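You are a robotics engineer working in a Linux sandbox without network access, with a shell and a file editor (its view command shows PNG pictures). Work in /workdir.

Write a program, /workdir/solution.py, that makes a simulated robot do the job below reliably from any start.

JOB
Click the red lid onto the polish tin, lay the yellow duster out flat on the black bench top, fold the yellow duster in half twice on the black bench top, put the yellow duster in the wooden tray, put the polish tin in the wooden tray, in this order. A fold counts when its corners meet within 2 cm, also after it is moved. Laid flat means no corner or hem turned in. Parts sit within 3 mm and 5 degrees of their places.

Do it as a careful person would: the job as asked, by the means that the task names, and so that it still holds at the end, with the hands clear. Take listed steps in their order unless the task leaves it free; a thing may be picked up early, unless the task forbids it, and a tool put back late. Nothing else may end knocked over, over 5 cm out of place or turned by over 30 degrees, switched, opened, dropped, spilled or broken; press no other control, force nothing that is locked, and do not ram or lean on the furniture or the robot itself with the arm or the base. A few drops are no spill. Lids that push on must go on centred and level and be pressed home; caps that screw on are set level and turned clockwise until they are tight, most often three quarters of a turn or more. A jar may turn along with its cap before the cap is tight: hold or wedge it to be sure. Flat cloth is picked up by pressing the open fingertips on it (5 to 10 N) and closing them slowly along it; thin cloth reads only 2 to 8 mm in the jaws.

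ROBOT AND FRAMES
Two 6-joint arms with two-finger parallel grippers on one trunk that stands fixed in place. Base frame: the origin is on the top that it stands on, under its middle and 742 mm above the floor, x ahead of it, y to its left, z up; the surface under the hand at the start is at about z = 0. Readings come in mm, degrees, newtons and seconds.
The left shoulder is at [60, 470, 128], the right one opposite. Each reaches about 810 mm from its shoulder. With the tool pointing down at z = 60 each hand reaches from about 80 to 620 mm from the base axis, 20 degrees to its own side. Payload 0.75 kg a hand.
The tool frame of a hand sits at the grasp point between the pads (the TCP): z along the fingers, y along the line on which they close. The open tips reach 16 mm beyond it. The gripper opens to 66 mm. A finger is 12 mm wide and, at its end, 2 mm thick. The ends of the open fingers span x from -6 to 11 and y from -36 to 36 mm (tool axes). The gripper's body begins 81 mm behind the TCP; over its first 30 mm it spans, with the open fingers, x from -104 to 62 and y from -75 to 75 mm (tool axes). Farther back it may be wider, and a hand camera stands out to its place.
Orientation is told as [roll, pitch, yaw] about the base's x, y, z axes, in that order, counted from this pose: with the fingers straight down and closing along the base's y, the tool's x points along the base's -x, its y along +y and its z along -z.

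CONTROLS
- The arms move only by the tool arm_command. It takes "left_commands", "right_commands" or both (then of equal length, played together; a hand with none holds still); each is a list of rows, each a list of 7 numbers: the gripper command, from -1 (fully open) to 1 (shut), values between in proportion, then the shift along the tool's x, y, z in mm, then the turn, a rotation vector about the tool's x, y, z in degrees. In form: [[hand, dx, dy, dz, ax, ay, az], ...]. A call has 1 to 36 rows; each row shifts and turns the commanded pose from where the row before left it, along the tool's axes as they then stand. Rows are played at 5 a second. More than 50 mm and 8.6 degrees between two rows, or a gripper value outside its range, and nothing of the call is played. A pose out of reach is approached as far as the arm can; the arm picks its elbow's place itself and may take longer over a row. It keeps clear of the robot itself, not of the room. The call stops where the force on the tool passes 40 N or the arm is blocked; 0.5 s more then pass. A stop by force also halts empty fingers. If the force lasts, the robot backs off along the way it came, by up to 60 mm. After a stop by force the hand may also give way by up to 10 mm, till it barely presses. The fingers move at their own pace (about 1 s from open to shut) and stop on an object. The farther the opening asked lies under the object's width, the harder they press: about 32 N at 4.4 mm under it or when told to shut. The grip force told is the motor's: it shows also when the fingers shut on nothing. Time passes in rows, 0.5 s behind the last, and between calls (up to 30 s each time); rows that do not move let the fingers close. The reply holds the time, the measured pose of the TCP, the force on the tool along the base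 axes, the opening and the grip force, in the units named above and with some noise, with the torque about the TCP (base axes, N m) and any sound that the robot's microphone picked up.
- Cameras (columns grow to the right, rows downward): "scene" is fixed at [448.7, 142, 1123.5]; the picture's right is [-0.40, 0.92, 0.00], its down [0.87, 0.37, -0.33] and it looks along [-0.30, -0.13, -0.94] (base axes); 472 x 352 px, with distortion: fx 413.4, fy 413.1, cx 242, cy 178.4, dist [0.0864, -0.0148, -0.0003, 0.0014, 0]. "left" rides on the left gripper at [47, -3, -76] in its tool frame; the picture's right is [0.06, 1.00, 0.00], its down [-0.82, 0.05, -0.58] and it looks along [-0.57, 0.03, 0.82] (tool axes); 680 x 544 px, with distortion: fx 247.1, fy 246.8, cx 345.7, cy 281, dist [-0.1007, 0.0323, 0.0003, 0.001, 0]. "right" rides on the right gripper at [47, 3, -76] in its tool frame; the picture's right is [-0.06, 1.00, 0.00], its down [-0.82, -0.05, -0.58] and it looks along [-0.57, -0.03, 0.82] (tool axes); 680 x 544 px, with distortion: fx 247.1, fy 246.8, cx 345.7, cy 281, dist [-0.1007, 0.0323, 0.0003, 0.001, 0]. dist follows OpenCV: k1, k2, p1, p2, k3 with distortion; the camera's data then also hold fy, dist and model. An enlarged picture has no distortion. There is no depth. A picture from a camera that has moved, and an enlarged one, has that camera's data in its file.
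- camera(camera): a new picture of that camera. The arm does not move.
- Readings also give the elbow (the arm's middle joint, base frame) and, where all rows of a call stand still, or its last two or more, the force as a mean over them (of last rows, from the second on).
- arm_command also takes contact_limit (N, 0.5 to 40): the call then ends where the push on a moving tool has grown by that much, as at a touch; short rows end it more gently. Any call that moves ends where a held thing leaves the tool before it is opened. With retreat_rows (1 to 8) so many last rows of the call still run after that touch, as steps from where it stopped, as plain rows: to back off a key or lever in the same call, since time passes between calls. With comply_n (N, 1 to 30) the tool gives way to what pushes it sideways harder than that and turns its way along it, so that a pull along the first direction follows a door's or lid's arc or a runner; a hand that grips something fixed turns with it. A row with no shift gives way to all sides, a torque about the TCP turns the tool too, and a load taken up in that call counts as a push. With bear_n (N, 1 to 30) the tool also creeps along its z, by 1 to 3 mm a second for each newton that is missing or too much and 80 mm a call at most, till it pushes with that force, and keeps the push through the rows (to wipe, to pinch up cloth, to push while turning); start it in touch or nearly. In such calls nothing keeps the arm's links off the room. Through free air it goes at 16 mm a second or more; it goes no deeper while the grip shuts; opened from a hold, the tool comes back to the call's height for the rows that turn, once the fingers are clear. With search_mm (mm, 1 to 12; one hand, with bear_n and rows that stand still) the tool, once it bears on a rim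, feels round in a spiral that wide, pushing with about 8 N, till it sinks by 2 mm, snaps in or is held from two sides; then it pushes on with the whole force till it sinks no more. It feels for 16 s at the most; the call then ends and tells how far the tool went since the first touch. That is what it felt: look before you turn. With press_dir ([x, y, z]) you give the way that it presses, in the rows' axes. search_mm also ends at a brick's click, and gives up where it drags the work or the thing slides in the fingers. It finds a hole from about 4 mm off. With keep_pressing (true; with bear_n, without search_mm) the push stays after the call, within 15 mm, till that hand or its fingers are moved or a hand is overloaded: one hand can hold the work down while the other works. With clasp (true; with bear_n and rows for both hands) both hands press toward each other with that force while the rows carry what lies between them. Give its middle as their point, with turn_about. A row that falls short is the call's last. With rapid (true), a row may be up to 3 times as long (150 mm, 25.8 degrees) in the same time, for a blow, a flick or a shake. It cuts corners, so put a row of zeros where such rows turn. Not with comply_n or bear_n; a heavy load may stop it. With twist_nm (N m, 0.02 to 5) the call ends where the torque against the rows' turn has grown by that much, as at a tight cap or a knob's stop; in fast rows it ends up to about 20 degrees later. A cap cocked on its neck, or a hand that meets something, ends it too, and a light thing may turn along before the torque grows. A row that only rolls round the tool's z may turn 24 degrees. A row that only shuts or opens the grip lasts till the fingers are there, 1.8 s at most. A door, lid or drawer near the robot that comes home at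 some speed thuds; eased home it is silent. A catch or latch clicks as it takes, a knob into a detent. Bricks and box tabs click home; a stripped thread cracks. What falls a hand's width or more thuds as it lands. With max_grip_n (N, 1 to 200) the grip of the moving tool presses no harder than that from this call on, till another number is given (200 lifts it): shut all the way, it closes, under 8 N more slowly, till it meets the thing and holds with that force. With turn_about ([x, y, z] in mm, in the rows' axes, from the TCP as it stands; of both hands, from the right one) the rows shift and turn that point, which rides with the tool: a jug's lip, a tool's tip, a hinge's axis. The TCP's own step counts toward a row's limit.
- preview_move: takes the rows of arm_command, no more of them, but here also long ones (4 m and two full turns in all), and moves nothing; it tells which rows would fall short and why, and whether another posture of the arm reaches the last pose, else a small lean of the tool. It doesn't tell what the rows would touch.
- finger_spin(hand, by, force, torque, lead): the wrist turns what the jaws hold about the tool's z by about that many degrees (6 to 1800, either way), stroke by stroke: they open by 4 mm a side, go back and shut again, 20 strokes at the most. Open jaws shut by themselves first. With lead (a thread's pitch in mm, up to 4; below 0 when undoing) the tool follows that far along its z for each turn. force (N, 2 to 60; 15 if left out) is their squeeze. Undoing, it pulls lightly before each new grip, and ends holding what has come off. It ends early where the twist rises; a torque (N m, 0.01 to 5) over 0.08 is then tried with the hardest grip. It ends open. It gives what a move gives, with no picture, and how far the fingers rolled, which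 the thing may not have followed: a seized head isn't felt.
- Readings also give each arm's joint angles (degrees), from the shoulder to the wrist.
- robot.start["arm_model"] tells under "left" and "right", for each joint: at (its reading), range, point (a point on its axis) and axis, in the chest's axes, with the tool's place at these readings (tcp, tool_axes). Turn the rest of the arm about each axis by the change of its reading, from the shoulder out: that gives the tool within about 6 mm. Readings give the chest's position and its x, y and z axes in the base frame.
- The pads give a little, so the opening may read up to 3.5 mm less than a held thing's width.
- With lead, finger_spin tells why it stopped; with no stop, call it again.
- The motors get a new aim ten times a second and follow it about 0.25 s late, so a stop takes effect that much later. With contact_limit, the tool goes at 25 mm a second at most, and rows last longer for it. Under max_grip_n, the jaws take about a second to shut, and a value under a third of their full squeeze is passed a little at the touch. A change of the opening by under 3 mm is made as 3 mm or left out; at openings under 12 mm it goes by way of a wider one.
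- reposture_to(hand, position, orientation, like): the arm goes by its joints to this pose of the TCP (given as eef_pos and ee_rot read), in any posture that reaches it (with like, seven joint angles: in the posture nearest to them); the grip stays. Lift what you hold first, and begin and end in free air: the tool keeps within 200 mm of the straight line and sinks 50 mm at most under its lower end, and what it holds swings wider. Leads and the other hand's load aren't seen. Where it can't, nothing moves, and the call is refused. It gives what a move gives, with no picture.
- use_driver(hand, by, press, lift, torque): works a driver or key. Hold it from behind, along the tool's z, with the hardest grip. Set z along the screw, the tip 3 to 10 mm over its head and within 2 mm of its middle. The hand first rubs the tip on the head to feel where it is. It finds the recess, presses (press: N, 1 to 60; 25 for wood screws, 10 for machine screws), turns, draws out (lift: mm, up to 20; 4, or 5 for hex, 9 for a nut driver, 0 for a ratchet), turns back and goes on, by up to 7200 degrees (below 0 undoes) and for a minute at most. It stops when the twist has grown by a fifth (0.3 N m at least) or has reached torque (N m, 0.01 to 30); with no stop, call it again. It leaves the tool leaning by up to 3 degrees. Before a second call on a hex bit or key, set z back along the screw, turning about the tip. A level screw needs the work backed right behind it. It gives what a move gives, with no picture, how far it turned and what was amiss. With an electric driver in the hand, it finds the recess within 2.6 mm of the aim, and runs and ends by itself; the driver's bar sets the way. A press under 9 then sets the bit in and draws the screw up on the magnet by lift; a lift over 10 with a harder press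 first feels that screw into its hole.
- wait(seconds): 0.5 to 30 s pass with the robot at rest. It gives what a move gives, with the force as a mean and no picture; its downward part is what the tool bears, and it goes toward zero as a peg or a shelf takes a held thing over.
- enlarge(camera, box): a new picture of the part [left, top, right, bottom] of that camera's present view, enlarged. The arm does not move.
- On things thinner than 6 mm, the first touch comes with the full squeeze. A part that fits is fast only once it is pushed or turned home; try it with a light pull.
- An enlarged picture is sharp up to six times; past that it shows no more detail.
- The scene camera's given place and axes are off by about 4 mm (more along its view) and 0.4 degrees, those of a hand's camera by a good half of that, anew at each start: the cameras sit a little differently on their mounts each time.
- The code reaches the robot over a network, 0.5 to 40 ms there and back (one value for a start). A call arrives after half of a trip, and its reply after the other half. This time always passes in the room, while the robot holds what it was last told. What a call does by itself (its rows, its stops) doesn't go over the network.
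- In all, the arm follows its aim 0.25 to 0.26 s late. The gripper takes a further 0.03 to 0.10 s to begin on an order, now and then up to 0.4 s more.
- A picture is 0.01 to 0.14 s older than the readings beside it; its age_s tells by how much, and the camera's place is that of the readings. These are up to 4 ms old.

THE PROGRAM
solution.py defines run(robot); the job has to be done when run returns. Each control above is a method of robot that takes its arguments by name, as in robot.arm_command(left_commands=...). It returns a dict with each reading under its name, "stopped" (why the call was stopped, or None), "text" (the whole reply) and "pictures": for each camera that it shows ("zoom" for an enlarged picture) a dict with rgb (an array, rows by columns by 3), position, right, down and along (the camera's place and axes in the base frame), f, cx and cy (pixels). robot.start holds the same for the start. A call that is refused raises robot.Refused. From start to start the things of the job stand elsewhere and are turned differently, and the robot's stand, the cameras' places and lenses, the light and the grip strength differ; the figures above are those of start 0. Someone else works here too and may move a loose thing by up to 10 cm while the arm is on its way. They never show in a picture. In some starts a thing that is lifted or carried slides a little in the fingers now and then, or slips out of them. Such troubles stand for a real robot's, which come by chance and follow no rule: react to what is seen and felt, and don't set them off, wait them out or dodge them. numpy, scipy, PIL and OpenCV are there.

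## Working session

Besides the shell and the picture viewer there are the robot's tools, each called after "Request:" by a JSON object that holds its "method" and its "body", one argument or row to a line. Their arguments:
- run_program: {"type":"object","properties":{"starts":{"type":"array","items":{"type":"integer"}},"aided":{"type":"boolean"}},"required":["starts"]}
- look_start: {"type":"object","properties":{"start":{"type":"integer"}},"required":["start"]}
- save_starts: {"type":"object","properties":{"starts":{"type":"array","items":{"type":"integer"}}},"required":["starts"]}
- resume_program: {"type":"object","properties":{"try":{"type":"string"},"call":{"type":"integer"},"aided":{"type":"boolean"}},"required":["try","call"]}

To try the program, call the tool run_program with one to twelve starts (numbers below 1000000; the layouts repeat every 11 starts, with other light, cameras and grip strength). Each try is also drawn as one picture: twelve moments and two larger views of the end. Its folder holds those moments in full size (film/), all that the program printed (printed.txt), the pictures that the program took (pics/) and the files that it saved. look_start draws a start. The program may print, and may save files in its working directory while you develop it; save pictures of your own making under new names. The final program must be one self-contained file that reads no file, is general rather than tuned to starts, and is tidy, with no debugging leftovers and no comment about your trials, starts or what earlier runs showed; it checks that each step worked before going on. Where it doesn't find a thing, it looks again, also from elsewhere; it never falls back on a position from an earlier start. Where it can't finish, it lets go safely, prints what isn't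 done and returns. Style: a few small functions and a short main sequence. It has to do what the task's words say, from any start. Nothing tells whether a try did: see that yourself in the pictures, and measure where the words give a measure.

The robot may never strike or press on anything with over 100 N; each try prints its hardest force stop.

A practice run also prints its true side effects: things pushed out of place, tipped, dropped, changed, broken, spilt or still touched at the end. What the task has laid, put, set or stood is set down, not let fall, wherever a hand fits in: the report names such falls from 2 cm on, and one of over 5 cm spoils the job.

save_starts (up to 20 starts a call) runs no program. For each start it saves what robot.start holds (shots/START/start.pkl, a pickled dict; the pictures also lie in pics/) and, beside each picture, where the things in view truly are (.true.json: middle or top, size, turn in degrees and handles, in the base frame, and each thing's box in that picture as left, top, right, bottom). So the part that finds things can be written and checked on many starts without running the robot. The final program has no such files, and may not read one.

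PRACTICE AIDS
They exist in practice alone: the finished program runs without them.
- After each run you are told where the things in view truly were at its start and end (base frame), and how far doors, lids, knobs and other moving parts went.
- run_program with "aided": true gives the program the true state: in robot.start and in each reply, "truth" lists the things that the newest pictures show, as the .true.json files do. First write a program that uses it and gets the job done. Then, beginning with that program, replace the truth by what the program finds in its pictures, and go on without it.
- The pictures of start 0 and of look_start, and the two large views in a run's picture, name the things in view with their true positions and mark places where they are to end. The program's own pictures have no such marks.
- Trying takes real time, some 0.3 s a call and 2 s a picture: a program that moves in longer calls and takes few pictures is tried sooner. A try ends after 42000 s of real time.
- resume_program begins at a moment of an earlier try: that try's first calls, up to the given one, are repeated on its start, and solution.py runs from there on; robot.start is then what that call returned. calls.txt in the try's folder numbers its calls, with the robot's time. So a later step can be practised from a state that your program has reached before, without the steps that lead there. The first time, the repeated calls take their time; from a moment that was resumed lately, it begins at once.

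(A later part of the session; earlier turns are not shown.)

```bash
cd /workdir && ls && cat build.sh && wc -l src/* dev/* && cat src/a_geometry.py src/b_calib.py
```

```text
__pycache__
build.sh
dev
pics
runs
shots
solution.py
src
start0
v
#!/bin/bash
cd /workdir; cat src/[a-y]_*.py dev/devlib.py "$@" > solution.py; python3 -m py_compile solution.py
  214 src/a_geometry.py
  124 src/b_calib.py
  129 src/c_rig.py
   47 src/d_setup.py
   93 src/e_find.py
  147 src/f_tin.py
  183 src/g_cloth.py
   96 dev/ba.py
   19 dev/caltest.py
   15 dev/camerr.py
   28 dev/devlib.py
   26 dev/e1.py
   21 dev/e2.py
   15 dev/e3.py
   41 dev/e4.py
   45 dev/e5.py
   30 dev/e6.py
   16 dev/e7.py
   43 dev/e8.py
   29 dev/fake.py
   17 dev/fit.py
   14 dev/fr.py
  108 dev/lib0.py
   18 dev/mont.py
   15 dev/o1.py
    9 dev/o2.py
   23 dev/o3.py
   20 dev/o4.py
   22 dev/o5.py
   19 dev/seq.py
   11 dev/t1.py
 1637 total
"""Close the polish tin, lay the duster out, fold it twice and put both in the tray.

Lengths are in mm, angles in degrees and places in the base frame, with the bench top at z = 0.
A pose is a pair (point, rotation matrix) of a hand's tool.
"""
from collections import namedtuple

import cv2
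import numpy as np
from scipy.optimize import least_squares
from scipy.spatial.transform import Rotation

HANDS = ("left", "right")
SHOULDER = {"left": np.array([60.0, 470, 128]), "right": np.array([60.0, -470, 128])}
UPPER_ARM, FOREARM, TOOL = np.array([60.0, 0, 300]), np.array([0.0, 0, 300]), 200.0
JOINT_LOW, JOINT_HIGH = (-165, -95, 36, -165, -95, -160), (165, 66, 168, 165, 118, 160)
X, Y, Z = np.eye(3)
FINGERS_DOWN = np.diag([-1.0, 1, -1])
FLANGE = np.array([[0.0, 0, 1], [0, 1, 0], [-1, 0, 0]])
TIP = 16.0  # the fingertips reach this far beyond the tool point
WIDEST = 66.0


class Trouble(Exception):
    """A step cannot be finished."""


# ---------------------------------------------------------------- geometry

def vec(*values):
    return np.array(values, float)


def norm(v):
    return np.linalg.norm(v, axis=-1)


def unit(v):
    return v / norm(v)[..., None]


def at(point, z):
    """The point's place on the bench, at height z."""
    return vec(point[0], point[1], z)


def turn(rotation_vector):
    return cv2.Rodrigues(np.radians(np.asarray(rotation_vector, float)))[0]


def turn_between(a, b):
    """Rotation vector from orientation a to b, in the axes of a."""
    return Rotation.from_matrix(a.T @ b).as_rotvec(degrees=True)


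def bearing(v):
    return np.degrees(np.arctan2(v[1], v[0]))


def heading(angle):
    return turn(angle * Z) @ X


def wrap(angle):
    return (angle + 180) % 360 - 180


def aim(yaw, tilt=0.0, toward=None):
    """Fingers down with the camera looking along `yaw`, then leaned to point `toward` a bearing."""
    toward = yaw if toward is None else toward
    return turn(-tilt * heading(toward + 90)) @ turn(yaw * Z) @ FINGERS_DOWN


def outward(hand, point):
    return bearing(at(point, 0) - SHOULDER[hand])


def other(hand):
    return "left" if hand == "right" else "right"


def forward(hand, q):
    """Tool pose for the six joint angles."""
    waist = turn(q[0] * Z)
    fore = waist @ turn((q[1] + q[2]) * Y)
    wrist = SHOULDER[hand] + waist @ turn(q[1] * Y) @ UPPER_ARM + fore @ FOREARM
    rot = fore @ turn(-90 * Y) @ turn(q[3] * X) @ turn(q[4] * Y) @ turn(q[5] * X) @ FLANGE
    return wrist + TOOL * rot[:, 2], rot


def inverse(hand, point, rot, roll=0.0):
    """Joint angles for a tool pose, in the wrist posture whose forearm roll is nearest to `roll`."""
    wrist = point - TOOL * rot[:, 2] - SHOULDER[hand]
    reach, upper, lower = norm(wrist[:2]), norm(UPPER_ARM), norm(FOREARM)
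    spread = (upper ** 2 + wrist @ wrist - lower ** 2) / (2 * upper * norm(wrist))
    lean = np.arctan2(reach, wrist[2]) - np.arccos(np.clip(spread, -1, 1))
    fore = np.degrees(np.arctan2(reach - upper * np.sin(lean), wrist[2] - upper * np.cos(lean)))
    shoulder = np.degrees(lean - np.arctan2(UPPER_ARM[0], UPPER_ARM[2]))
    w = (turn(bearing(wrist) * Z) @ turn((fore - 90) * Y)).T @ rot @ FLANGE.T
    a, c = np.degrees(np.arctan2(w[1, 0], -w[2, 0])), np.degrees(np.arctan2(w[0, 1], w[0, 2]))
    b = np.degrees(np.arccos(np.clip(w[0, 0], -1, 1)))
    if abs(wrap(a - roll)) > 90:
        a, b, c = wrap(a + 180), -b, wrap(c + 180)
    return vec(bearing(wrist), shoulder, fore - shoulder, a, b, c)


def reachable(hand, point, rot):
    q = inverse(hand, point, rot)
    return bool(np.all(q > JOINT_LOW) and np.all(q < JOINT_HIGH))


def reaching(hand, tip, yaw, toward=None, most=80):
    """The pose with the fingertips at `tip`, leaned toward a bearing no more than the arm needs; None if there is none."""
    for tilt in range(0, most + 1, 2):
        rot = aim(yaw, tilt, outward(hand, tip) if toward is None else toward)
        if reachable(hand, tip - TIP * rot[:, 2], rot):
            return tip - TIP * rot[:, 2], rot
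    return None


def trunk_room(point, rot):
    """How far the gripper's body stays from the robot's leaning trunk."""
    body = point + vec(*[(x, y, z) for x in (-104, -20, 62) for y in (-75, 0, 75) for z in (-81, -130)]) @ rot.T
    return norm(body[:, :2] + np.outer(0.24 * (body[:, 2] - 50), X[:2])).min() - 22


# ---------------------------------------------------------------- pictures

def lens(picture):
    matrix = np.array([[picture["f"], 0, picture["cx"]], [0, picture.get("fy", picture["f"]), picture["cy"]], [0, 0, 1]])
    return matrix, np.asarray(picture.get("dist", np.zeros(5)), float)


def camera_axes(picture):
    return np.column_stack([picture["right"], picture["down"], picture["along"]])


def placed(picture, position, axes):
    return {**picture, "position": position, "right": axes[:, 0], "down": axes[:, 1], "along": axes[:, 2]}


def project(picture, points):
    """Pixels of points; those beside or behind the camera fall far outside the picture."""
    local = (np.reshape(points, (-1, 3)) - picture["position"]) @ camera_axes(picture)
    matrix, (k1, k2, p1, p2, k3) = lens(picture)
    ahead = local[:, 2] > 0.4 * norm(local)
    x, y = (local[:, :2] / np.where(ahead, local[:, 2], 1)[:, None]).T
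    r2 = x * x + y * y
    k = 1 + r2 * (k1 + r2 * (k2 + r2 * k3))
    bent = np.column_stack([x * k + 2 * p1 * x * y + p2 * (r2 + 2 * x * x), y * k + p1 * (r2 + 2 * y * y) + 2 * p2 * x * y])
    return np.where(ahead[:, None], bent * matrix.diagonal()[:2] + matrix[:2, 2], -1e4)


def rays(picture, pixels):
    pixels = np.reshape(pixels, (-1, 1, 2)).astype(float)
    flat = cv2.undistortPointsIter(pixels, *lens(picture), None, None, (3, 40, 1e-6))[:, 0]
    return unit(np.column_stack([flat, np.ones(len(flat))]) @ camera_axes(picture).T)


def on_level(picture, pixels, z=0.0):
    """Where the pixels' rays meet the level plane at height z."""
    ways = rays(picture, pixels)
    return picture["position"] + ways * ((z - picture["position"][2]) / np.minimum(ways[:, 2:], -1e-3))


class Map:
    """A square grid on the bench, into which pictures are drawn as seen from straight above."""

    def __init__(self, middle, half, step):
        self.origin, self.step = np.asarray(middle[:2]) - half, step
        self.size = int(2 * half / step)
        self.places = self.place(np.stack(np.meshgrid(range(self.size), range(self.size)), -1))

    def place(self, cells, z=0.0):
        flat = self.origin + np.asarray(cells, float) * self.step
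        return np.concatenate([flat, np.full_like(flat[..., :1], z)], -1)

    def cell(self, points):
        return (np.asarray(points)[..., :2] - self.origin) / self.step

    def draw(self, picture, *layers, z=0.0):
        pixels = project(picture, self.places + z * Z).reshape(self.size, self.size, 2).astype(np.float32)
        return [cv2.remap(layer, pixels, None, cv2.INTER_LINEAR) for layer in layers]


def blur(image, sigma):
    return cv2.GaussianBlur(np.asarray(image, np.float32), (0, 0), sigma)


def disc(radius):
    return cv2.getStructuringElement(cv2.MORPH_ELLIPSE, (2 * int(radius) + 1,) * 2)


def patches(mask, least=1):
    """The connected parts of a mask with at least so many pixels, the largest first."""
    count, labels, stats, _ = cv2.connectedComponentsWithStats(mask.astype(np.uint8))
    return [labels == i for i in sorted(range(1, count), key=lambda i: -stats[i, 4]) if stats[i, 4] >= least]


def outline(mask):
    contours = cv2.findContours(mask.astype(np.uint8), cv2.RETR_EXTERNAL, cv2.CHAIN_APPROX_NONE)[0]
    return max(contours, key=len)[:, 0].astype(float)


def past_fingers(picture):
    """Mask of the pixels that the open fingers leave free; all of them for the scene camera."""
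    height, width = picture["rgb"].shape[:2]
    if picture["camera"] == "scene":
        return np.ones((height, width), np.uint8)
    rim = [(-1.8, -1.6), (1.8, -1.6), (1.8, -0.12), (1.1, -0.1), (0.3, -0.31), (0.24, -0.08), (0.55, 0.82), (0.68, 1.3),
           (-0.68, 1.3), (-0.57, 0.82), (-0.24, -0.08), (-0.29, -0.31), (-1.15, -0.14), (-1.8, -0.15)]
    matrix = lens(picture)[0]
    return cv2.fillPoly(np.zeros((height, width), np.uint8), [np.int32(rim * matrix.diagonal()[:2] + matrix[:2, 2])], 1)


# ---------------------------------------------------------------- calibration

class Calibration:
    """What lies between the readings and the truth: joint zeros, sag, arm bases and camera mounts."""

    ARM = vec(1.5, 1, 1.5, 4, 3, 2, 0.5, 0.5, 0.5, 10, 10, 10, 0.5, 0.5, 1.5, 1.5, 1.5, 0.2, 0.2, 0.2)
    SCENE = vec(4, 4, 6, 0.4, 0.4, 0.4)
    COUNT = 2 * len(ARM) + len(SCENE)

    def __init__(self, values=None):
        self.values = np.zeros(self.COUNT) if values is None else values
        left, right, scene = np.split(self.values * np.r_[self.ARM, self.ARM, self.SCENE], [len(self.ARM), 2 * len(self.ARM)])
        self.arm = {hand: np.split(errors, [6, 9, 12, 14]) for hand, errors in zip(HANDS, (left, right))}
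        self.mount = {"scene": scene, **{hand: self.arm[hand][4] for hand in HANDS}}

    def joint_error(self, hand, q):
        zeros, sag = self.arm[hand][:2]
        upper, fore, tool = np.sin(np.radians([q[1] + 11, q[1] + q[2], q[1] + q[2] + q[4]]))
        return zeros + vec(0, sag[0] * (upper + fore), sag[1] * fore, 0, sag[2] * tool, 0)

    def true_pose(self, hand, q):
        """Where the tool is when its joints read q."""
        point, rot = forward(hand, q + self.joint_error(hand, q))
        shift, lean = self.arm[hand][2], turn([*self.arm[hand][3], 0])
        return SHOULDER[hand] + shift + lean @ (point - SHOULDER[hand]), lean @ rot

    def joints_for(self, hand, point, rot, roll=0.0):
        """What the joints must read for the tool to be at this pose."""
        shift, lean = self.arm[hand][2], turn([*self.arm[hand][3], 0])
        q = inverse(hand, SHOULDER[hand] + lean.T @ (point - shift - SHOULDER[hand]), lean.T @ rot, roll)
        return q - self.joint_error(hand, q)

    def correct(self, picture):
        """The picture with its camera's true place and axes."""
        camera, (position, axes) = picture["camera"], picture["mount"]
        position, axes = position + self.mount[camera][:3], turn(self.mount[camera][3:]) @ axes
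        if camera == "scene":
            return placed(picture, position, axes)
        point, rot = self.true_pose(camera, picture["joints"])
        return placed(picture, point + rot @ position, rot @ axes)


def bench_grain(picture, grid):
    """The bench top's faint scratches and smudges on the grid, and the mask of where they show."""
    rgb = blur(picture["rgb"], 0.7)
    top = rgb.max(2)
    plain = (top - rgb.min(2) < 0.4 * top + 4) & (top > 12) & (top < 170)
    shade, seen = grid.draw(picture, np.log(rgb.mean(2) + 5), plain * np.float32(past_fingers(picture)))
    sharp = norm(grid.places - picture["position"]) ** 2 < 3.5 * picture["position"][2] * picture["f"]
    smooth = cv2.morphologyEx(shade, cv2.MORPH_GRADIENT, disc(2)) < 0.3
    parts = patches(cv2.erode(np.uint8((seen > 0.99) & sharp & smooth), disc(2)), 1500)
    mask = np.float32(sum(parts, np.zeros(shade.shape)))

    def mean(image, sigma):
        return blur(image * mask, sigma) / (blur(mask, sigma) + 1e-6)

    grain = (mean(shade, 0.9) - mean(shade, 5)) * mask
    return np.clip(grain / np.sqrt(mean(grain ** 2, 10) + 0.004 ** 2), -3, 3), mask


def match_grain(first, second, search, half=16):
    """Rows (x1, y1, x2, y2) of grid cells that show the same spot in two views."""
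    (grain, mask), (target, target_mask) = first, second
    size = (2 * half + 1,) * 2
    shared = (cv2.blur(mask, size) > 0.85) & (cv2.blur(target_mask, size) > 0.5)
    energy = np.pad(cv2.boxFilter(target ** 2, -1, size, normalize=False), search + half) + 100
    grain, target, pairs = np.pad(grain, search + half), np.pad(target, search + half), []
    for y, x in np.argwhere(shared[::16, ::16]) * 16 + search + half:
        patch = grain[y - half:y + half + 1, x - half:x + half + 1]
        window = target[y - half - search:y + half + search + 1, x - half - search:x + half + search + 1]
        score = cv2.matchTemplate(window, patch, cv2.TM_CCORR)
        score /= np.sqrt((patch ** 2).sum() * energy[y - search:y + search + 1, x - search:x + search + 1] + 1e-6)
        v, u = np.unravel_index(score.argmax(), score.shape)
        if score[v, u] > 0.4 and 0 < min(u, v) and max(u, v) < 2 * search:
            fine = [(a - c) / (2 * (a - 2 * b + c)) for a, b, c in (score[v, u - 1:u + 2], score[v - 1:v + 2, u])]
            pairs.append(vec(x, y, x + u - search + fine[0], y + v - search + fine[1]) - search - half)
    if len(pairs) >= 6:
        pairs = np.array(pairs)
        warp, good = cv2.estimateAffine2D(pairs[:, :2].copy(), pairs[:, 2:].copy(), ransacReprojThreshold=2.5)
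        if warp is not None and good.sum() >= 6 and np.abs(warp[:, :2] - np.eye(2)).max() < 0.3:
            return pairs[good[:, 0] > 0]
    return np.zeros((0, 4))


def shared_spots(pictures, grid, search):
    """For each spot of the bench that two pictures share: both their numbers and rays (camera axes)."""
    grains = [bench_grain(picture, grid) for picture in pictures]
    numbers, ways = [np.zeros((0, 2), int)], [np.zeros((0, 2, 3))]
    for i, j in zip(*np.triu_indices(len(pictures), 1)):
        pairs = match_grain(grains[i], grains[j], search)
        pairs = pairs[::1 + len(pairs) // 40]
        numbers.append(np.tile((i, j), (len(pairs), 1)))
        ways.append(np.stack([(grid.place(cells) - pictures[k]["position"]) @ camera_axes(pictures[k])
                              for k, cells in ((i, pairs[:, :2]), (j, pairs[:, 2:]))], 1))
    return np.concatenate(numbers), np.concatenate(ways)


def fit_calibration(pictures, middle):
    """The calibration under which all pictures agree on the bench, and how many spots each camera shares."""
    calibration, grid = Calibration(), Map(middle, 330, 1.5)
    heights = vec(*(picture["position"][2] for picture in pictures))
    postures = [(picture["camera"], picture["joints"]) for picture in pictures if picture["camera"] in HANDS]
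    read = np.array([forward(*posture)[0] for posture in postures])

    def gaps(trial):
        views = [trial.correct(picture) for picture in pictures]
        origin = np.array([view["position"] for view in views])[numbers]
        way = np.einsum("nkij,nkj->nki", np.array([camera_axes(view) for view in views])[numbers], ways)
        spot = origin[..., :2] - way[..., :2] * origin[..., 2:] / way[..., 2:]
        return (spot[:, 0] - spot[:, 1]) * (heights[numbers] / origin[..., 2]).mean(1, keepdims=True)

    def misfit(values, scale):
        trial = Calibration(values)
        gap = gaps(trial)
        drift = np.array([trial.true_pose(*posture)[0] for posture in postures]) - read
        return np.r_[(0.5 * gap / np.sqrt(1 + norm(gap)[:, None] / scale)).ravel(), drift.ravel() / 10, values]

    for search in (44, 24, 8):
        numbers, ways = shared_spots([calibration.correct(picture) for picture in pictures], grid, search)
        calibration = Calibration(least_squares(misfit, calibration.values, args=(search / 16,), max_nfev=12).x)
    agreeing = [pictures[k]["camera"] for k in numbers[norm(gaps(calibration)) < 2].ravel()]
    return calibration, {camera: agreeing.count(camera) for camera in (*HANDS, "scene")}
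```

```bash
cd /workdir && cat src/c_rig.py src/d_setup.py src/e_find.py
```

```text
# ---------------------------------------------------------------- the robot

class Rig:
    """The two arms and three cameras, moved and read in true coordinates."""

    PLAY = vec(0.33, 0.46, 0.42, 0.15, 0.12, 0.25)  # how far friction keeps each joint behind its command

    def __init__(self, robot):
        self.robot, self.reading, self.calibration = robot, dict(robot.start), Calibration()
        self.command, self.heard = {hand: self.joints(hand) for hand in HANDS}, ""
        self.opening = {hand: WIDEST if self.width(hand) > 60 else 0.0 for hand in HANDS}
        self.scene = self.tagged("scene", robot.start["pictures"].get("scene") or robot.camera(camera="scene")["pictures"]["scene"])

    def read_pose(self, hand):
        rot = Rotation.from_euler("xyz", self.reading[hand + "_ee_rot"], degrees=True).as_matrix() @ FINGERS_DOWN
        return vec(*self.reading[hand + "_eef_pos"]), rot

    def joints(self, hand):
        roll = self.reading[hand + "_joint angles"][4] * (-1 if hand == "left" else 1)
        return inverse(hand, *self.read_pose(hand), roll)

    def pose(self, hand):
        return self.calibration.true_pose(hand, self.joints(hand))

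    def width(self, hand):
        return self.reading[hand + "_gripper_width"]

    def tagged(self, camera, picture):
        point, rot = (np.zeros(3), np.eye(3)) if camera == "scene" else self.read_pose(camera)
        mount = rot.T @ (picture["position"] - point), rot.T @ camera_axes(picture)
        joints = None if camera == "scene" else self.joints(camera)
        return self.calibration.correct({**picture, "camera": camera, "mount": mount, "joints": joints})

    def look(self, camera):
        reply = self.robot.camera(camera=camera)
        self.reading.update(reply)
        picture = self.tagged(camera, reply["pictures"][camera])
        if camera == "scene":
            self.scene = picture
        return picture

    def look_at(self, middle, half):
        """The scene camera's enlarged picture of a square of the bench."""
        scene = self.calibration.correct(self.scene)
        pixels = project(scene, [middle + half * heading(angle) for angle in range(0, 360, 45)])
        size = vec(*scene["rgb"].shape[1::-1])
        low = np.clip(pixels.min(0), 0, size - 24)
        box = [int(v) for v in (*low, *np.clip(pixels.max(0), low + 24, size))]
        return self.tagged("scene", self.robot.enlarge(camera="scene", box=box)["pictures"]["zoom"])

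    def play(self, tracks, rest=0, **options):
        """Send each hand along its track of (joint angles, opening), one entry a row. True if nothing stopped it."""
        rows, ends = {}, {}
        for hand, track in tracks.items():
            before, rows[hand] = self.joints(hand), []
            lag, (point, rot) = self.command[hand] - before, forward(hand, self.command[hand])
            for q, opening in track:
                lag, before = np.clip(lag + 5 * wrap(q - before), -self.PLAY, self.PLAY), q
                to_point, to_rot = forward(hand, q + lag)
                rows[hand].append([float(v) for v in (1 - 2 * opening / WIDEST, *rot.T @ (to_point - point), *turn_between(rot, to_rot))])
                point, rot = to_point, to_rot
            rows[hand] += [rows[hand][-1][:1] + [0] * 6] * rest
            ends[hand], self.opening[hand] = before + lag, track[-1][1]
        finished = self.send(rows, **options)
        for hand in tracks:
            lag = np.clip(wrap(ends[hand] - self.joints(hand)), -self.PLAY, self.PLAY)
            self.command[hand] = self.joints(hand) + lag * finished
        return finished

    def send(self, rows, **options):
        steps = np.concatenate(list(rows.values()))
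        if norm(steps[:, 1:4]).max() > 49.5 or norm(steps[:, 4:]).max() > 8.5:
            options["rapid"] = True
        for first in range(0, len(next(iter(rows.values()))), 36):
            self.reading.update(self.robot.arm_command(**{hand + "_commands": r[first:first + 36] for hand, r in rows.items()}, **options))
            self.heard += " ".join(line for line in self.reading["text"].splitlines() if line.startswith("heard"))
            if self.reading["stopped"]:
                return False
        return True

    def move(self, paths, pace=45.0, ease=False, rest=0, **options):
        """Move hands together in straight lines through their poses, at `pace` mm a row. A third entry sets the opening."""
        now = {hand: (*self.pose(hand), self.opening[hand]) for hand in paths}
        tracks = {hand: [(self.joints(hand), None)] for hand in paths}
        for goals in zip(*paths.values()):
            goals = {hand: (*goal, now[hand][2])[:3] for hand, goal in zip(paths, goals)}
            twist = {hand: turn_between(now[hand][1], goals[hand][1]) for hand in paths}
            length = max(max(norm(goals[hand][0] - now[hand][0]) / pace, norm(twist[hand]) / max(pace / 4, 6)) for hand in paths)
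            shares = np.linspace(0, 1, int(np.ceil(length * (1.3 if ease else 1) + 1e-6)) + 1)[1:]
            for share in shares - np.sin(2 * np.pi * shares) / 10 if ease else shares:
                for hand, (point, rot, _) in now.items():
                    pose = point + share * (goals[hand][0] - point), rot @ turn(share * twist[hand])
                    tracks[hand].append((self.calibration.joints_for(hand, *pose, tracks[hand][-1][0][3]), goals[hand][2]))
            now = goals
        return self.play({hand: track[1:] for hand, track in tracks.items()}, rest, **options)

    def swing(self, goals, pace=70.0, rest=0):
        """Move hands together to their poses by turning each joint evenly, for long ways through free air."""
        starts = {hand: self.joints(hand) for hand in goals}
        ends = {hand: self.calibration.joints_for(hand, *goal[:2]) for hand, goal in goals.items()}
        length = 1.0
        for hand in goals:
            poses = [forward(hand, q) for q in np.linspace(starts[hand], ends[hand], 9)]
            for (a, rot_a), (b, rot_b) in zip(poses, poses[1:]):
                length = max(length, 8 * norm(b - a) / pace, 32 * norm(turn_between(rot_a, rot_b)) / pace)
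        shares = np.linspace(0, 1, int(np.ceil(length)) + 2)[1:]
        shares -= np.sin(2 * np.pi * shares) / 16
        return self.play({hand: [(starts[hand] + share * (ends[hand] - starts[hand]), (*goal, self.opening[hand])[2]) for share in shares]
                          for hand, goal in goals.items()}, rest)

    def settle(self, goals, within=2.0, tries=3):
        """Correct the hands' poses till they are within so many mm of their goals. True if they are."""
        for left in range(tries, -1, -1):
            off = {hand: [goal] for hand, goal in goals.items() if norm(self.pose(hand)[0] - goal[0]) > within}
            if not off or not left:
                return not off
            self.move(off)

    def bear(self, hand, force, openings):
        """Press along the fingers with this force, for one row per opening."""
        self.send({hand: [[1 - 2 * opening / WIDEST] + [0] * 6 for opening in openings]}, bear_n=force)
        self.command[hand], self.opening[hand] = self.joints(hand), openings[-1]

    def grip(self, openings, **options):
        """Set the fingers' openings and wait for them."""
        self.opening.update(openings)
        return self.send({hand: [[1 - 2 * opening / WIDEST] + [0] * 6] for hand, opening in openings.items()}, **options)


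# ---------------------------------------------------------------- getting ready

def side(hand):
    return 1 if hand == "left" else -1


def parked(hand):
    return vec(280, 490 * side(hand), 220), aim(0), WIDEST


def rise(rig, height=130.0):
    """Bring hands that are low straight up."""
    low = {hand: [(at(point, height), rot)] for hand in HANDS for point, rot in [rig.pose(hand)] if point[2] < height - 10}
    for hand, [(point, rot)] in low.items():
        if not reachable(hand, point, rot):
            low[hand] = [(point - 50 * heading(outward(hand, point)), rot)]
    if low:
        rig.move(low)


def park(rig, rest=0):
    rise(rig)
    away = {hand: parked(hand) for hand in HANDS if norm(rig.pose(hand)[0] - parked(hand)[0]) > 20 or rig.opening[hand] < WIDEST}
    if away:
        rig.swing(away, rest=rest)


def calibrate(rig, near):
    """Look at the free part of the bench, on the near hand's side, from many postures and with all cameras."""
    s, far = side(near), other(near)
    tours = {near: [(300, 320, 230, 0, 0, 0), (260, 220, 150, -70, 0, 0), (290, 80, 150, -60, 0, 0), (260, 60, 280, 0, 25, 0),
                    (210, 130, 160, 0, 45, 0), (230, 170, 170, 30, 35, 70), (240, 200, 150, 70, 0, 0), (280, 260, 200, 20, -20, 20)],
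             far: [(270, -60, 250, 0, 10, 0), (260, 0, 150, -60, 0, 0), (250, 20, 170, -20, 35, -50), (250, 130, 150, 0, 40, 0),
                   (250, 60, 280, 20, 35, 0), (250, 20, 150, 60, 10, 0), (290, -20, 190, 30, 30, 50)]}
    pictures = []
    rig.swing({hand: parked(hand) for hand in HANDS})
    pictures += [rig.look_at(vec(x, y * s, 0), 130) for x, y in ((250, 30), (250, 250), (120, 150))]
    for hand, tour in tours.items():
        for x, y, z, yaw, tilt, toward in tour:
            point = vec(x, y * s, z)
            rig.swing({hand: (point, aim(outward(hand, point) - s * yaw, tilt, outward(hand, point) - s * toward))}, rest=2)
            pictures.append(rig.look(hand))
        rig.swing({hand: parked(hand)})
    rig.calibration, shared = fit_calibration(pictures, vec(220, 130 * s))
    return pictures, shared



# ---------------------------------------------------------------- finding things

def coloured(picture, hues, saturations, darkest):
    """Mask of a colour, ending where the colour has faded by half."""
    hue, saturation, value = cv2.split(cv2.cvtColor(blur(picture["rgb"], 0.8) / 255, cv2.COLOR_RGB2HSV))
    mask = (hues[0] < wrap(hue)) & (wrap(hue) < hues[1]) & (saturations[0] < saturation) & (saturation <= saturations[1]) & (value > darkest)
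    strength = saturation * value * mask
    inner = cv2.erode(np.uint8(mask), disc(2)) > 0
    return inner | (strength > 0.5 * cv2.dilate(strength, disc(2)))


RED, WAX, YELLOW, WOOD = ((-18, 10), (0.3, 1), 0.1), ((20, 56), (0.33, 1), 0.16), ((26, 60), (0.56, 1), 0.16), ((22, 52), (0.2, 0.62), 0.42)
Round = namedtuple("Round", "name colour radius low top")  # the coloured part, a disc from height `low` to `top`
LID, TIN = Round("red lid", RED, 28.3, 1, 12.5), Round("polish tin", WAX, 23.3, 34, 35)
CLOSED_TIN = Round("closed tin", RED, 28.3, 27, 38.5)
HELD_LID_RADIUS = 27.9
TRAY = vec(320, 240)


def fit_round(picture, pixels, thing):
    """Middle and radius of the upright disc with this outline, and the share of the outline that fits it."""
    upper, lower = (on_level(picture, pixels, z)[:, :2] for z in (thing.top, thing.low))
    grain = norm(at(upper.mean(0), thing.top) - picture["position"]) / picture["f"]

    def misfit(circle):
        share = np.clip(((circle[:2] - upper) * (lower - upper)).sum(1) / (norm(lower - upper) ** 2 + 1e-9), 0, 1)
        return norm(upper + share[:, None] * (lower - upper) - circle[:2]) - circle[2] + grain / 2

    fit = least_squares(misfit, [*upper.mean(0), thing.radius], loss="cauchy", f_scale=grain)
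    return at(fit.x, thing.top), fit.x[2], np.mean(np.abs(fit.fun) < 0.5 + grain)


def find_round(picture, thing, slack=0.18):
    """The middle of the thing's top and its radius, if the picture shows it whole."""
    found = []
    for patch in patches(cv2.morphologyEx(np.uint8(coloured(picture, *thing.colour)), cv2.MORPH_OPEN, disc(1)), 50):
        pixels = outline(patch)
        spread = np.ptp(on_level(picture, pixels, thing.top), axis=0)[:2] / (2 * thing.radius)
        if 0.6 < spread.min() and spread.max() < 1.6:
            middle, radius, share = fit_round(picture, pixels, thing)
            around = project(picture, [middle + 2 * thing.radius * heading(angle) for angle in range(0, 360, 15)])
            bright = cv2.remap(picture["rgb"].max(2), np.float32(around)[None], None, cv2.INTER_NEAREST)
            if abs(radius / thing.radius - 1) < slack and share > 0.7 and np.median(bright) < 140 and -230 < middle[0] < 560:
                found.append((share, middle, radius))
    return max(found, key=lambda entry: entry[0])[1:] if found else None


def find_tray(picture):
    """The middle of the tray and the bearing of its length."""
    grid = Map((200, 0), 600, 4)
    wood, dark = grid.draw(picture, np.float32(coloured(picture, *WOOD)), np.float32(picture["rgb"].max(2) < 110), z=20)
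    offsets = np.abs(np.stack([Map((0, 0), 242, 4).places @ turn(angle * Z) for angle in range(0, 180, 2)])[..., :2]) - TRAY / 2
    best = 0.55, None
    for angle, beyond in zip(range(0, 180, 2), offsets.max(-1)):
        inside, around = np.float32(beyond < 0), np.float32((beyond > 6) & (beyond < 30))
        score = cv2.filter2D(wood, -1, inside / inside.sum()) * np.sqrt(np.abs(cv2.filter2D(dark, -1, around / around.sum())))
        if score.max() > best[0]:
            best = score.max(), (grid.place(np.unravel_index(score.argmax(), score.shape)[::-1]) + vec(2, 2, 0), angle)
    return best[1]


def find_duster(picture, z=3.0):
    """The outline of the duster, as points on the level z."""
    for patch in patches(cv2.morphologyEx(np.uint8(coloured(picture, *YELLOW)), cv2.MORPH_OPEN, disc(1)), 100)[:3]:
        points = on_level(picture, outline(patch), z)
        if 3500 < area(points) < 130000 and -260 < points[:, 0].mean() < 580:
            return points
    return None


def area(points):
    return cv2.contourArea(np.float32(points[:, :2]))


def depth(points, spot):
    """How far a spot lies inside an outline."""
    return cv2.pointPolygonTest(np.float32(points[:, :2]), (float(spot[0]), float(spot[1])), True)


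def search(rig, finder, what):
    """What the finder makes of the first picture that shows it: from the scene camera, then from the hands, moved about."""
    for x, y, yaw in ((None,) * 3, (250, 170, 0), (130, 560, 0), (330, 330, 90), (120, 200, -90)):
        if x is not None:
            rise(rig)
            points = {hand: vec(x, y * side(hand), 260) for hand in HANDS}
            rig.swing({hand: (point, aim(outward(hand, point) + yaw * side(hand))) for hand, point in points.items()}, rest=3)
        for camera in ("scene", *HANDS):
            found = finder(rig.look(camera))
            if found is not None:
                return found
    raise Trouble(f"the {what} is nowhere to be seen")
```

```bash
cd /workdir && cat src/f_tin.py src/g_cloth.py
```

```text
# ---------------------------------------------------------------- the tin

def facing(hand, point):
    return aim(outward(hand, point))


def sight(rig, hand, thing, place=None):
    """Hover over a round thing till the hand's camera has it right below. The middle of its top."""
    for _ in range(6):
        if place is None:
            place = search(rig, lambda picture: find_round(picture, thing), thing.name)[0]
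        hover = at(place, thing.top + 60), facing(hand, place), WIDEST
        if norm(rig.pose(hand)[0] - hover[0]) > 90:
            rise(rig)
            rig.swing({hand: (at(place, 130), *hover[1:])})
        rig.move({hand: [hover]}, pace=25, ease=True, rest=2)
        found = find_round(rig.look(hand), thing, 0.1)
        if found and norm(found[0] - place) < 15:
            return found[0]
        place = found and found[0]
    raise Trouble(f"the {thing.name} cannot be made out from above")


def take(rig, hand, thing, height):
    """Close the fingers round a thing, their tips at this height."""
    for _ in range(4):
        place = sight(rig, hand, thing)
        above, down = [(at(place, z + TIP), facing(hand, place)) for z in (thing.top + 6, height)]
        rig.move({hand: [above]}, pace=20, ease=True)
        rig.settle({hand: above}, 1.5, 5)
        rig.move({hand: [down]}, pace=8)
        if rig.settle({hand: down}, 2.5, 2):
            rig.grip({hand: 0})
            if holds_round(rig, hand):
                return place
            rig.grip({hand: WIDEST})
    raise Trouble(f"the {thing.name} cannot be grasped")


def holds_round(rig, hand):
    return 50 < rig.width(hand) < 61


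def carry(rig, hand, tip_goal, height):
    """Lift what the hand holds till the fingertips are at `height`, and take it over to a place. True if it is still held."""
    point, rot = rig.pose(hand)
    lifted = point + (height + TIP - point[2]) * Z
    path = [reaching(hand, at(spot, height), outward(hand, spot)) for spot in np.linspace(lifted, tip_goal, 4)[1:]]
    rig.move({hand: [(lifted, rot)]}, pace=15)
    if holds_round(rig, hand):
        rig.move({hand: path}, pace=30, rest=2)
    return holds_round(rig, hand)


def lid_in_hand(rig, hand, picture, held):
    """The middle of the held lid's top in the tool's axes, starting from a guess."""
    point, rot = rig.pose(hand)
    top = (point + rot @ held)[2]
    found = find_round(picture, LID._replace(low=top - 11.5, top=top))
    if found is None:
        return held
    return rot.T @ (picture["position"] + (found[0] - picture["position"]) * HELD_LID_RADIUS / found[1] - point)


def seat_lid(rig, hand, tin, held):
    """Lower the lid over the tin's neck, trying a little to the side where it lands on the rim. True once it is over."""
    rot = facing(hand, tin)

    def lid_top():
        point, now = rig.pose(hand)
        return (point + now @ held)[2]

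    for miss in (0, 0, 1.5, 1.5, 1.5, 2.5, 2.5, 2.5):
        rig.turns = getattr(rig, "turns", 0) + 1
        middle = tin + miss * heading(130 * rig.turns)
        over, entering, down = [(at(middle, top) - rot @ held, rot) for top in (52, 46.5, 41.5)]
        rig.move({hand: [(over[0] + 3 * Z, rot)]}, pace=20, ease=True)
        rig.settle({hand: over}, 0.9, 8); log('   over', rig.pose(hand)[0] - over[0])
        rig.move({hand: [entering]}, pace=3); log('   entering', rig.pose(hand)[0] - entering[0], rig.reading[hand + '_ft_force'])
        rig.move({hand: [down]}, pace=3); log('   down', rig.pose(hand)[0] - down[0], rig.reading[hand + '_ft_force'])
        if not holds_round(rig, hand):
            return False
        if lid_top() < 44:
            return True
    return False


def put_lid_on(rig, hand):
    """Take the lid and set it on the tin. True if it sits there."""
    tin = sight(rig, hand, TIN)
    lid = take(rig, hand, LID, 3.0)
    point, rot = rig.pose(hand)
    held = rot.T @ (lid - point) * vec(1, 0, 1); log('held guess', held)
    for _ in range(4):
        if not carry(rig, hand, tin + 52 * heading(outward(hand, tin)), 62):
            break
        picture = rig.look(hand); keep('tinview', picture)
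        found = find_round(picture, TIN); log('tin', tin, 'found', found)
        if found and norm(found[0] - tin) < 8:
            held = lid_in_hand(rig, hand, picture, held); log('held', held)
            if seat_lid(rig, hand, found[0], held):
                rig.grip({hand: WIDEST})
                return True
            break
        tin = (found or search(rig, lambda view: find_round(view, TIN), TIN.name))[0]
    if holds_round(rig, hand) and carry(rig, hand, tin + 110 * heading(outward(hand, tin) + 120 * side(hand)), 50):
        rig.move({hand: [(at(rig.pose(hand)[0], point[2]), rig.pose(hand)[1])]}, pace=10)
    rig.grip({hand: WIDEST})
    return False


def press_lid(rig, hand):
    """Press on the middle of the lid with the shut fingers. True if it clicked."""
    lid = sight(rig, hand, CLOSED_TIN, at(rig.pose(hand)[0], CLOSED_TIN.top))
    over = lid + (TIP + 5) * Z, facing(hand, lid), 0.0
    rig.move({hand: [(over[0] + 15 * Z, *over[1:])]}, pace=10, rest=2)
    rig.settle({hand: over}, 2)
    for force in (5, 14, 22, 30):
        if not clicked(rig):
            rig.bear(hand, force, [0] * 5); log('press', force, rig.pose(hand)[0] - lid, rig.heard)
    rig.move({hand: [(over[0] + 20 * Z, over[1])]}, pace=15)
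    return clicked(rig)


def clicked(rig):
    return "snap" in rig.heard or "click" in rig.heard


def close_tin(rig, hand):
    for _ in range(4):
        rig.heard = ""
        if put_lid_on(rig, hand) and (press_lid(rig, hand) or press_lid(rig, hand)):
            return
    raise Trouble("the lid has not clicked")


def move_tin(rig, hand, goal, lift):
    """Stand the closed tin at a place, lifting it by so much on the way. True if it got there."""
    take(rig, hand, CLOSED_TIN, 16.0)
    arrived = carry(rig, hand, goal, 16 + lift)
    if arrived:
        rig.move({hand: [(at(goal, goal[2] + 15 + TIP), facing(hand, goal))]}, pace=8, ease=True)
    rig.grip({hand: WIDEST})
    rise(rig)
    return arrived


# ---------------------------------------------------------------- handling the duster

SIDE = 300.0  # the duster's side
INSET = 14.0  # a pinch lies this far from either edge of a corner
PINCH = 34.0  # the fingers' opening for a pinch


def survey(rig, z=3.0):
    """With the hands out of the way, the duster's outline."""
    park(rig, rest=2)
    rough = search(rig, lambda picture: find_duster(picture, z), "duster")
    middle, radius = cv2.minEnclosingCircle(np.float32(rough[:, :2]))
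    picture = rig.look_at(at(middle, 0), radius + 35); rig.last = picture
    points = find_duster(picture, z)
    return rough if points is None or area(points) < 0.6 * area(rough) else points


def pinch_poses(hand, spot, closing):
    """Poses to pinch at a spot, the fingers closing along a bearing or near it, each with how awkward it is."""
    for off in (0, 20, -20, 45, -45, 90):
        for yaw in (closing + off + 90, closing + off - 90):
            toward = yaw if abs(wrap(yaw - outward(hand, spot))) < 90 else yaw + 180
            pose = reaching(hand, at(spot, 0), yaw, toward, 46)
            if pose and trunk_room(*pose) > 8:
                lean = np.degrees(np.arccos(np.clip(-pose[1][2, 2], -1, 1)))
                yield abs(off) / 2 + lean + abs(wrap(yaw - outward(hand, spot))) / 10, yaw, pose


def still_there(picture, points, spot):
    """Whether a hand's picture shows the duster round a spot as its outline says."""
    grid = Map(spot, 60, 2)
    seen, free = grid.draw(picture, np.float32(coloured(picture, *YELLOW)), np.float32(past_fingers(picture)), z=points[0, 2])
    expected = cv2.fillPoly(np.zeros(seen.shape, np.uint8), [np.int32(grid.cell(points))], 1)
    sure = (free > 0.99) & (cv2.morphologyEx(expected, cv2.MORPH_GRADIENT, disc(4)) == 0)
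    wrong = sure & ((seen > 0.5) != (expected > 0)); log('   wrong', wrong.sum(), 'of', (sure & (expected > 0)).sum())
    return wrong.sum() < 60 + 0.3 * (sure & (expected > 0)).sum()


def backed(pose, way):
    return pose[0] - way * pose[1][:, 2], pose[1]


def holds_cloth(rig, hands):
    return all(rig.width(hand) > 0.6 for hand in hands)


def pinch(rig, poses, points, opening=PINCH):
    """Press the open fingertips on the cloth and shut them, unless it has been moved. True if every hand holds."""
    rig.swing({hand: (*backed(pose, 110), WIDEST) for hand, pose in poses.items()})
    rig.move({hand: [backed(pose, 65)] for hand, pose in poses.items()}, rest=2)
    if not all(still_there(keep(f'{rig.count}pre{hand}', rig.look(hand)), points, pose[0] + TIP * pose[1][:, 2]) for hand, pose in poses.items()):
        return False
    rig.move({hand: [(*backed(pose, 40), opening), backed(pose, 14)] for hand, pose in poses.items()}, pace=15)
    rig.settle({hand: backed(pose, 12) for hand, pose in poses.items()}, 2.5)
    for hand, pose in poses.items():
        rig.move({hand: [backed(pose, 3)]}, pace=8)
        rig.bear(hand, 6, [opening, opening, 0]); log('   pinched', hand, rig.pose(hand)[0] - pose[0], rig.width(hand), rig.reading[hand + '_ft_force'], rig.reading['stopped'], rig.reading['time_s'])
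    rig.move({hand: [backed(pose, 20)] for hand, pose in poses.items()}, pace=10, rest=1); log('   lifted', [rig.width(hand) for hand in poses])
    return holds_cloth(rig, poses)


def let_go(rig, hands):
    rig.grip({hand: 44 for hand in hands})
    rig.move({hand: [backed(rig.pose(hand), 60)] for hand in hands}, pace=20)


def route(hand, tips, yaws):
    """Poses that take the fingertips through these points, or None if the arm cannot do it."""
    poses = [reaching(hand, tip, yaw) for tip, yaw in zip(tips, yaws)]
    return None if any(pose is None for pose in poses) else poses


def trail(rig, hand, start, end, height):
    """Hang the held duster over one place and draw it down along the bench to another."""
    point, rot = rig.pose(hand)
    tips = [at(point, 130), *np.linspace(at(point, 200), at(start, height), 5)[1:]]
    slope = np.linspace(at(start, height), at(end, 25), 9)[1:]
    roll = wrap(bearing(-rot[:, 0]) - outward(hand, point))
    yaws = [outward(hand, tip) + roll * 0.6 ** i for i, tip in enumerate([*tips, *slope])]
    poses = route(hand, [*tips, *slope], yaws)
    if rig.move({hand: poses[:len(tips)]}, pace=40, rest=5) and holds_cloth(rig, [hand]):
        show(rig, 'hang', [hand]); rig.look('scene'); dust(rig, 'hang')
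        rig.move({hand: poses[len(tips):]}, pace=30)
    show(rig, 'trailed', [hand])
    let_go(rig, [hand])


def fetch(rig, hand, points):
    """Grab the heap where it is nearest to the free bench and draw it out there."""
    s = side(hand)
    grid = Map(points.mean(0), 200, 5)
    spots = [spot for spot in grid.places.reshape(-1, 3) if depth(points, spot) > 20]
    spot = min(spots, key=lambda spot: abs(spot[0] - 230) + 0.3 * abs(spot[1] - 200 * s) + 5 * max(0, 150 - norm(spot + 25 * X)))
    rot = aim(0, 24, -140 * s) if spot[0] < 30 else aim(outward(hand, spot), 24)
    pose = at(spot, 8) - TIP * rot[:, 2], rot; log('heap', spot, trunk_room(*pose), inverse(hand, *pose))
    rig.swing({hand: (vec(np.clip(spot[0], 80, 400), 230 * s, 220), aim(bearing(-rot[:, 0])))})
    rig.move({hand: [backed(pose, 130)]}, rest=2)
    if not still_there(keep(f'{rig.count}pre{hand}', rig.look(hand)), points, spot):
        return
    rig.move({hand: [pose]}, pace=25)
    rig.grip({hand: 0}); show(rig, 'heap', [hand])
    rig.move({hand: [backed(pose, 130), (vec(np.clip(spot[0], 80, 400), 230 * s, 330), aim(bearing(-rot[:, 0])))]}, pace=35)
    if holds_cloth(rig, [hand]):
        trail(rig, hand, vec(240, 400 * s), vec(240, 10 * s), 380)


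def sheet_paths(near, spots, span, drop):
    """Fingertip paths that lift two pinched spots, hang the duster between them and draw it onto the bench toward the robot.

    The spots are held `span` apart across the way; the far hand's spot lies `drop` lower on the cloth.
    """
    far, s = other(near), side(near)
    middle, line = (spots[near] + spots[far]) / 2, spots[near] - spots[far]
    twist = wrap(90 * s - bearing(line))
    paths = {near: [], far: []}

    def add(middle, line, turned):
        for hand, sign in ((near, 0.5), (far, -0.5)):
            paths[hand].append((middle + sign * line, turned))

    for share, z in ((0, 0.25), (0.15, 0.55), (0.35, 0.8), (0.6, 1), (0.8, 1), (1, 1)):
        length = norm(line) + share * (np.hypot(span, drop) - norm(line)) - 8 * (share < 1)
        slant = np.arctan2(drop, span) * share
        add(at(middle + share * (vec(470, 140 * s, 0) - middle), z * (320 - drop / 2)),
            length * (np.cos(slant) * heading(bearing(line) + share * twist) + np.sin(slant) * Z), share * twist)
    for share in np.linspace(0, 1, 9)[1:]:
        top = vec(470 - 368 * share, 140 * s, 320 - 308 * share)
        down = min(abs(drop) * np.cos(share * np.pi / 2), top[2] - 12)
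        lag = vec(np.sqrt(drop ** 2 - down ** 2), 0, -down)
        add(top + lag / 2, span * s * Y - np.sign(drop) * lag, twist)
    return paths


def plan_sheet(near, points, ends, span=None, high=None):
    """Pinch poses and routes that lay the duster out from the two ends of one of its edges; None if out of reach."""
    far = other(near)
    ends = dict(zip((far, near), sorted(ends, key=lambda end: end[1] * side(near))))
    along = unit(ends[near] - ends[far])
    inward = np.cross(Z, along) * np.sign(np.cross(along, points.mean(0) - ends[far])[2])
    spots = {hand: at(ends[hand] + INSET * (inward + sign * along), 0) for hand, sign in ((far, 1), (near, -1))}
    length, drop = norm(spots[near] - spots[far]), 0.0
    if high is not None and length > SIDE - 2 * INSET:
        span = SIDE - 2 * INSET
        drop = np.sqrt(length ** 2 - span ** 2) * (1 if norm(high - ends[near]) < norm(high - ends[far]) else -1)
    paths, plan = sheet_paths(near, spots, span or length, drop), {}
    for hand in HANDS:
        for _, yaw, pose in sorted(pinch_poses(hand, spots[hand], bearing(inward)), key=lambda option: option[0]):
            poses = route(hand, [tip for tip, _ in paths[hand]], [yaw + turned for _, turned in paths[hand]])
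            if poses:
                plan[hand] = pose, poses
                break
    log('plan', spots, 'length', length, 'drop', drop, list(plan))
    return plan if len(plan) == 2 else None


def lay_sheet(rig, plan, points):
    """True if both hands held on till the duster was down."""
    held = pinch(rig, {hand: plan[hand][0] for hand in HANDS}, points)
    held = held and rig.move({hand: plan[hand][1][:6] for hand in HANDS}, pace=35, rest=5) and holds_cloth(rig, HANDS)
    show(rig, 'hang'); keep(f'{rig.count}hang', rig.look('scene')); dust(rig, 'hang')
    held = held and rig.move({hand: plan[hand][1][6:] for hand in HANDS}, pace=25)
    if held:
        rig.move({hand: [(plan[hand][1][-1][0] - 6 * Z, plan[hand][1][-1][1])] for hand in HANDS}, pace=10)
        show(rig, 'laid')
    for hand in HANDS:
        if not held and holds_cloth(rig, [hand]) and rig.pose(hand)[0][2] > 80:
            rig.swing({other(hand): parked(other(hand))})
            trail(rig, hand, vec(240, 200 * side(rig.near)), vec(240, 0), 330)
    let_go(rig, HANDS)
    return held


def straight_edges(points, least=150):
    """Pairs of corners of the outline's hull between which the outline runs nearly straight, the longest first."""
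    hull = cv2.approxPolyDP(cv2.convexHull(np.float32(points[:, :2])), 7, True)[:, 0]
    edges = []
    for a, b in zip(hull, np.roll(hull, -1, 0)):
        a, b = at(a, 0), at(b, 0)
        if norm(b - a) > least:
            edges.append((a, b, max(-depth(points, spot) for spot in np.linspace(a, b, 20))))
    return sorted(edges, key=lambda edge: -norm(edge[1] - edge[0]))
```

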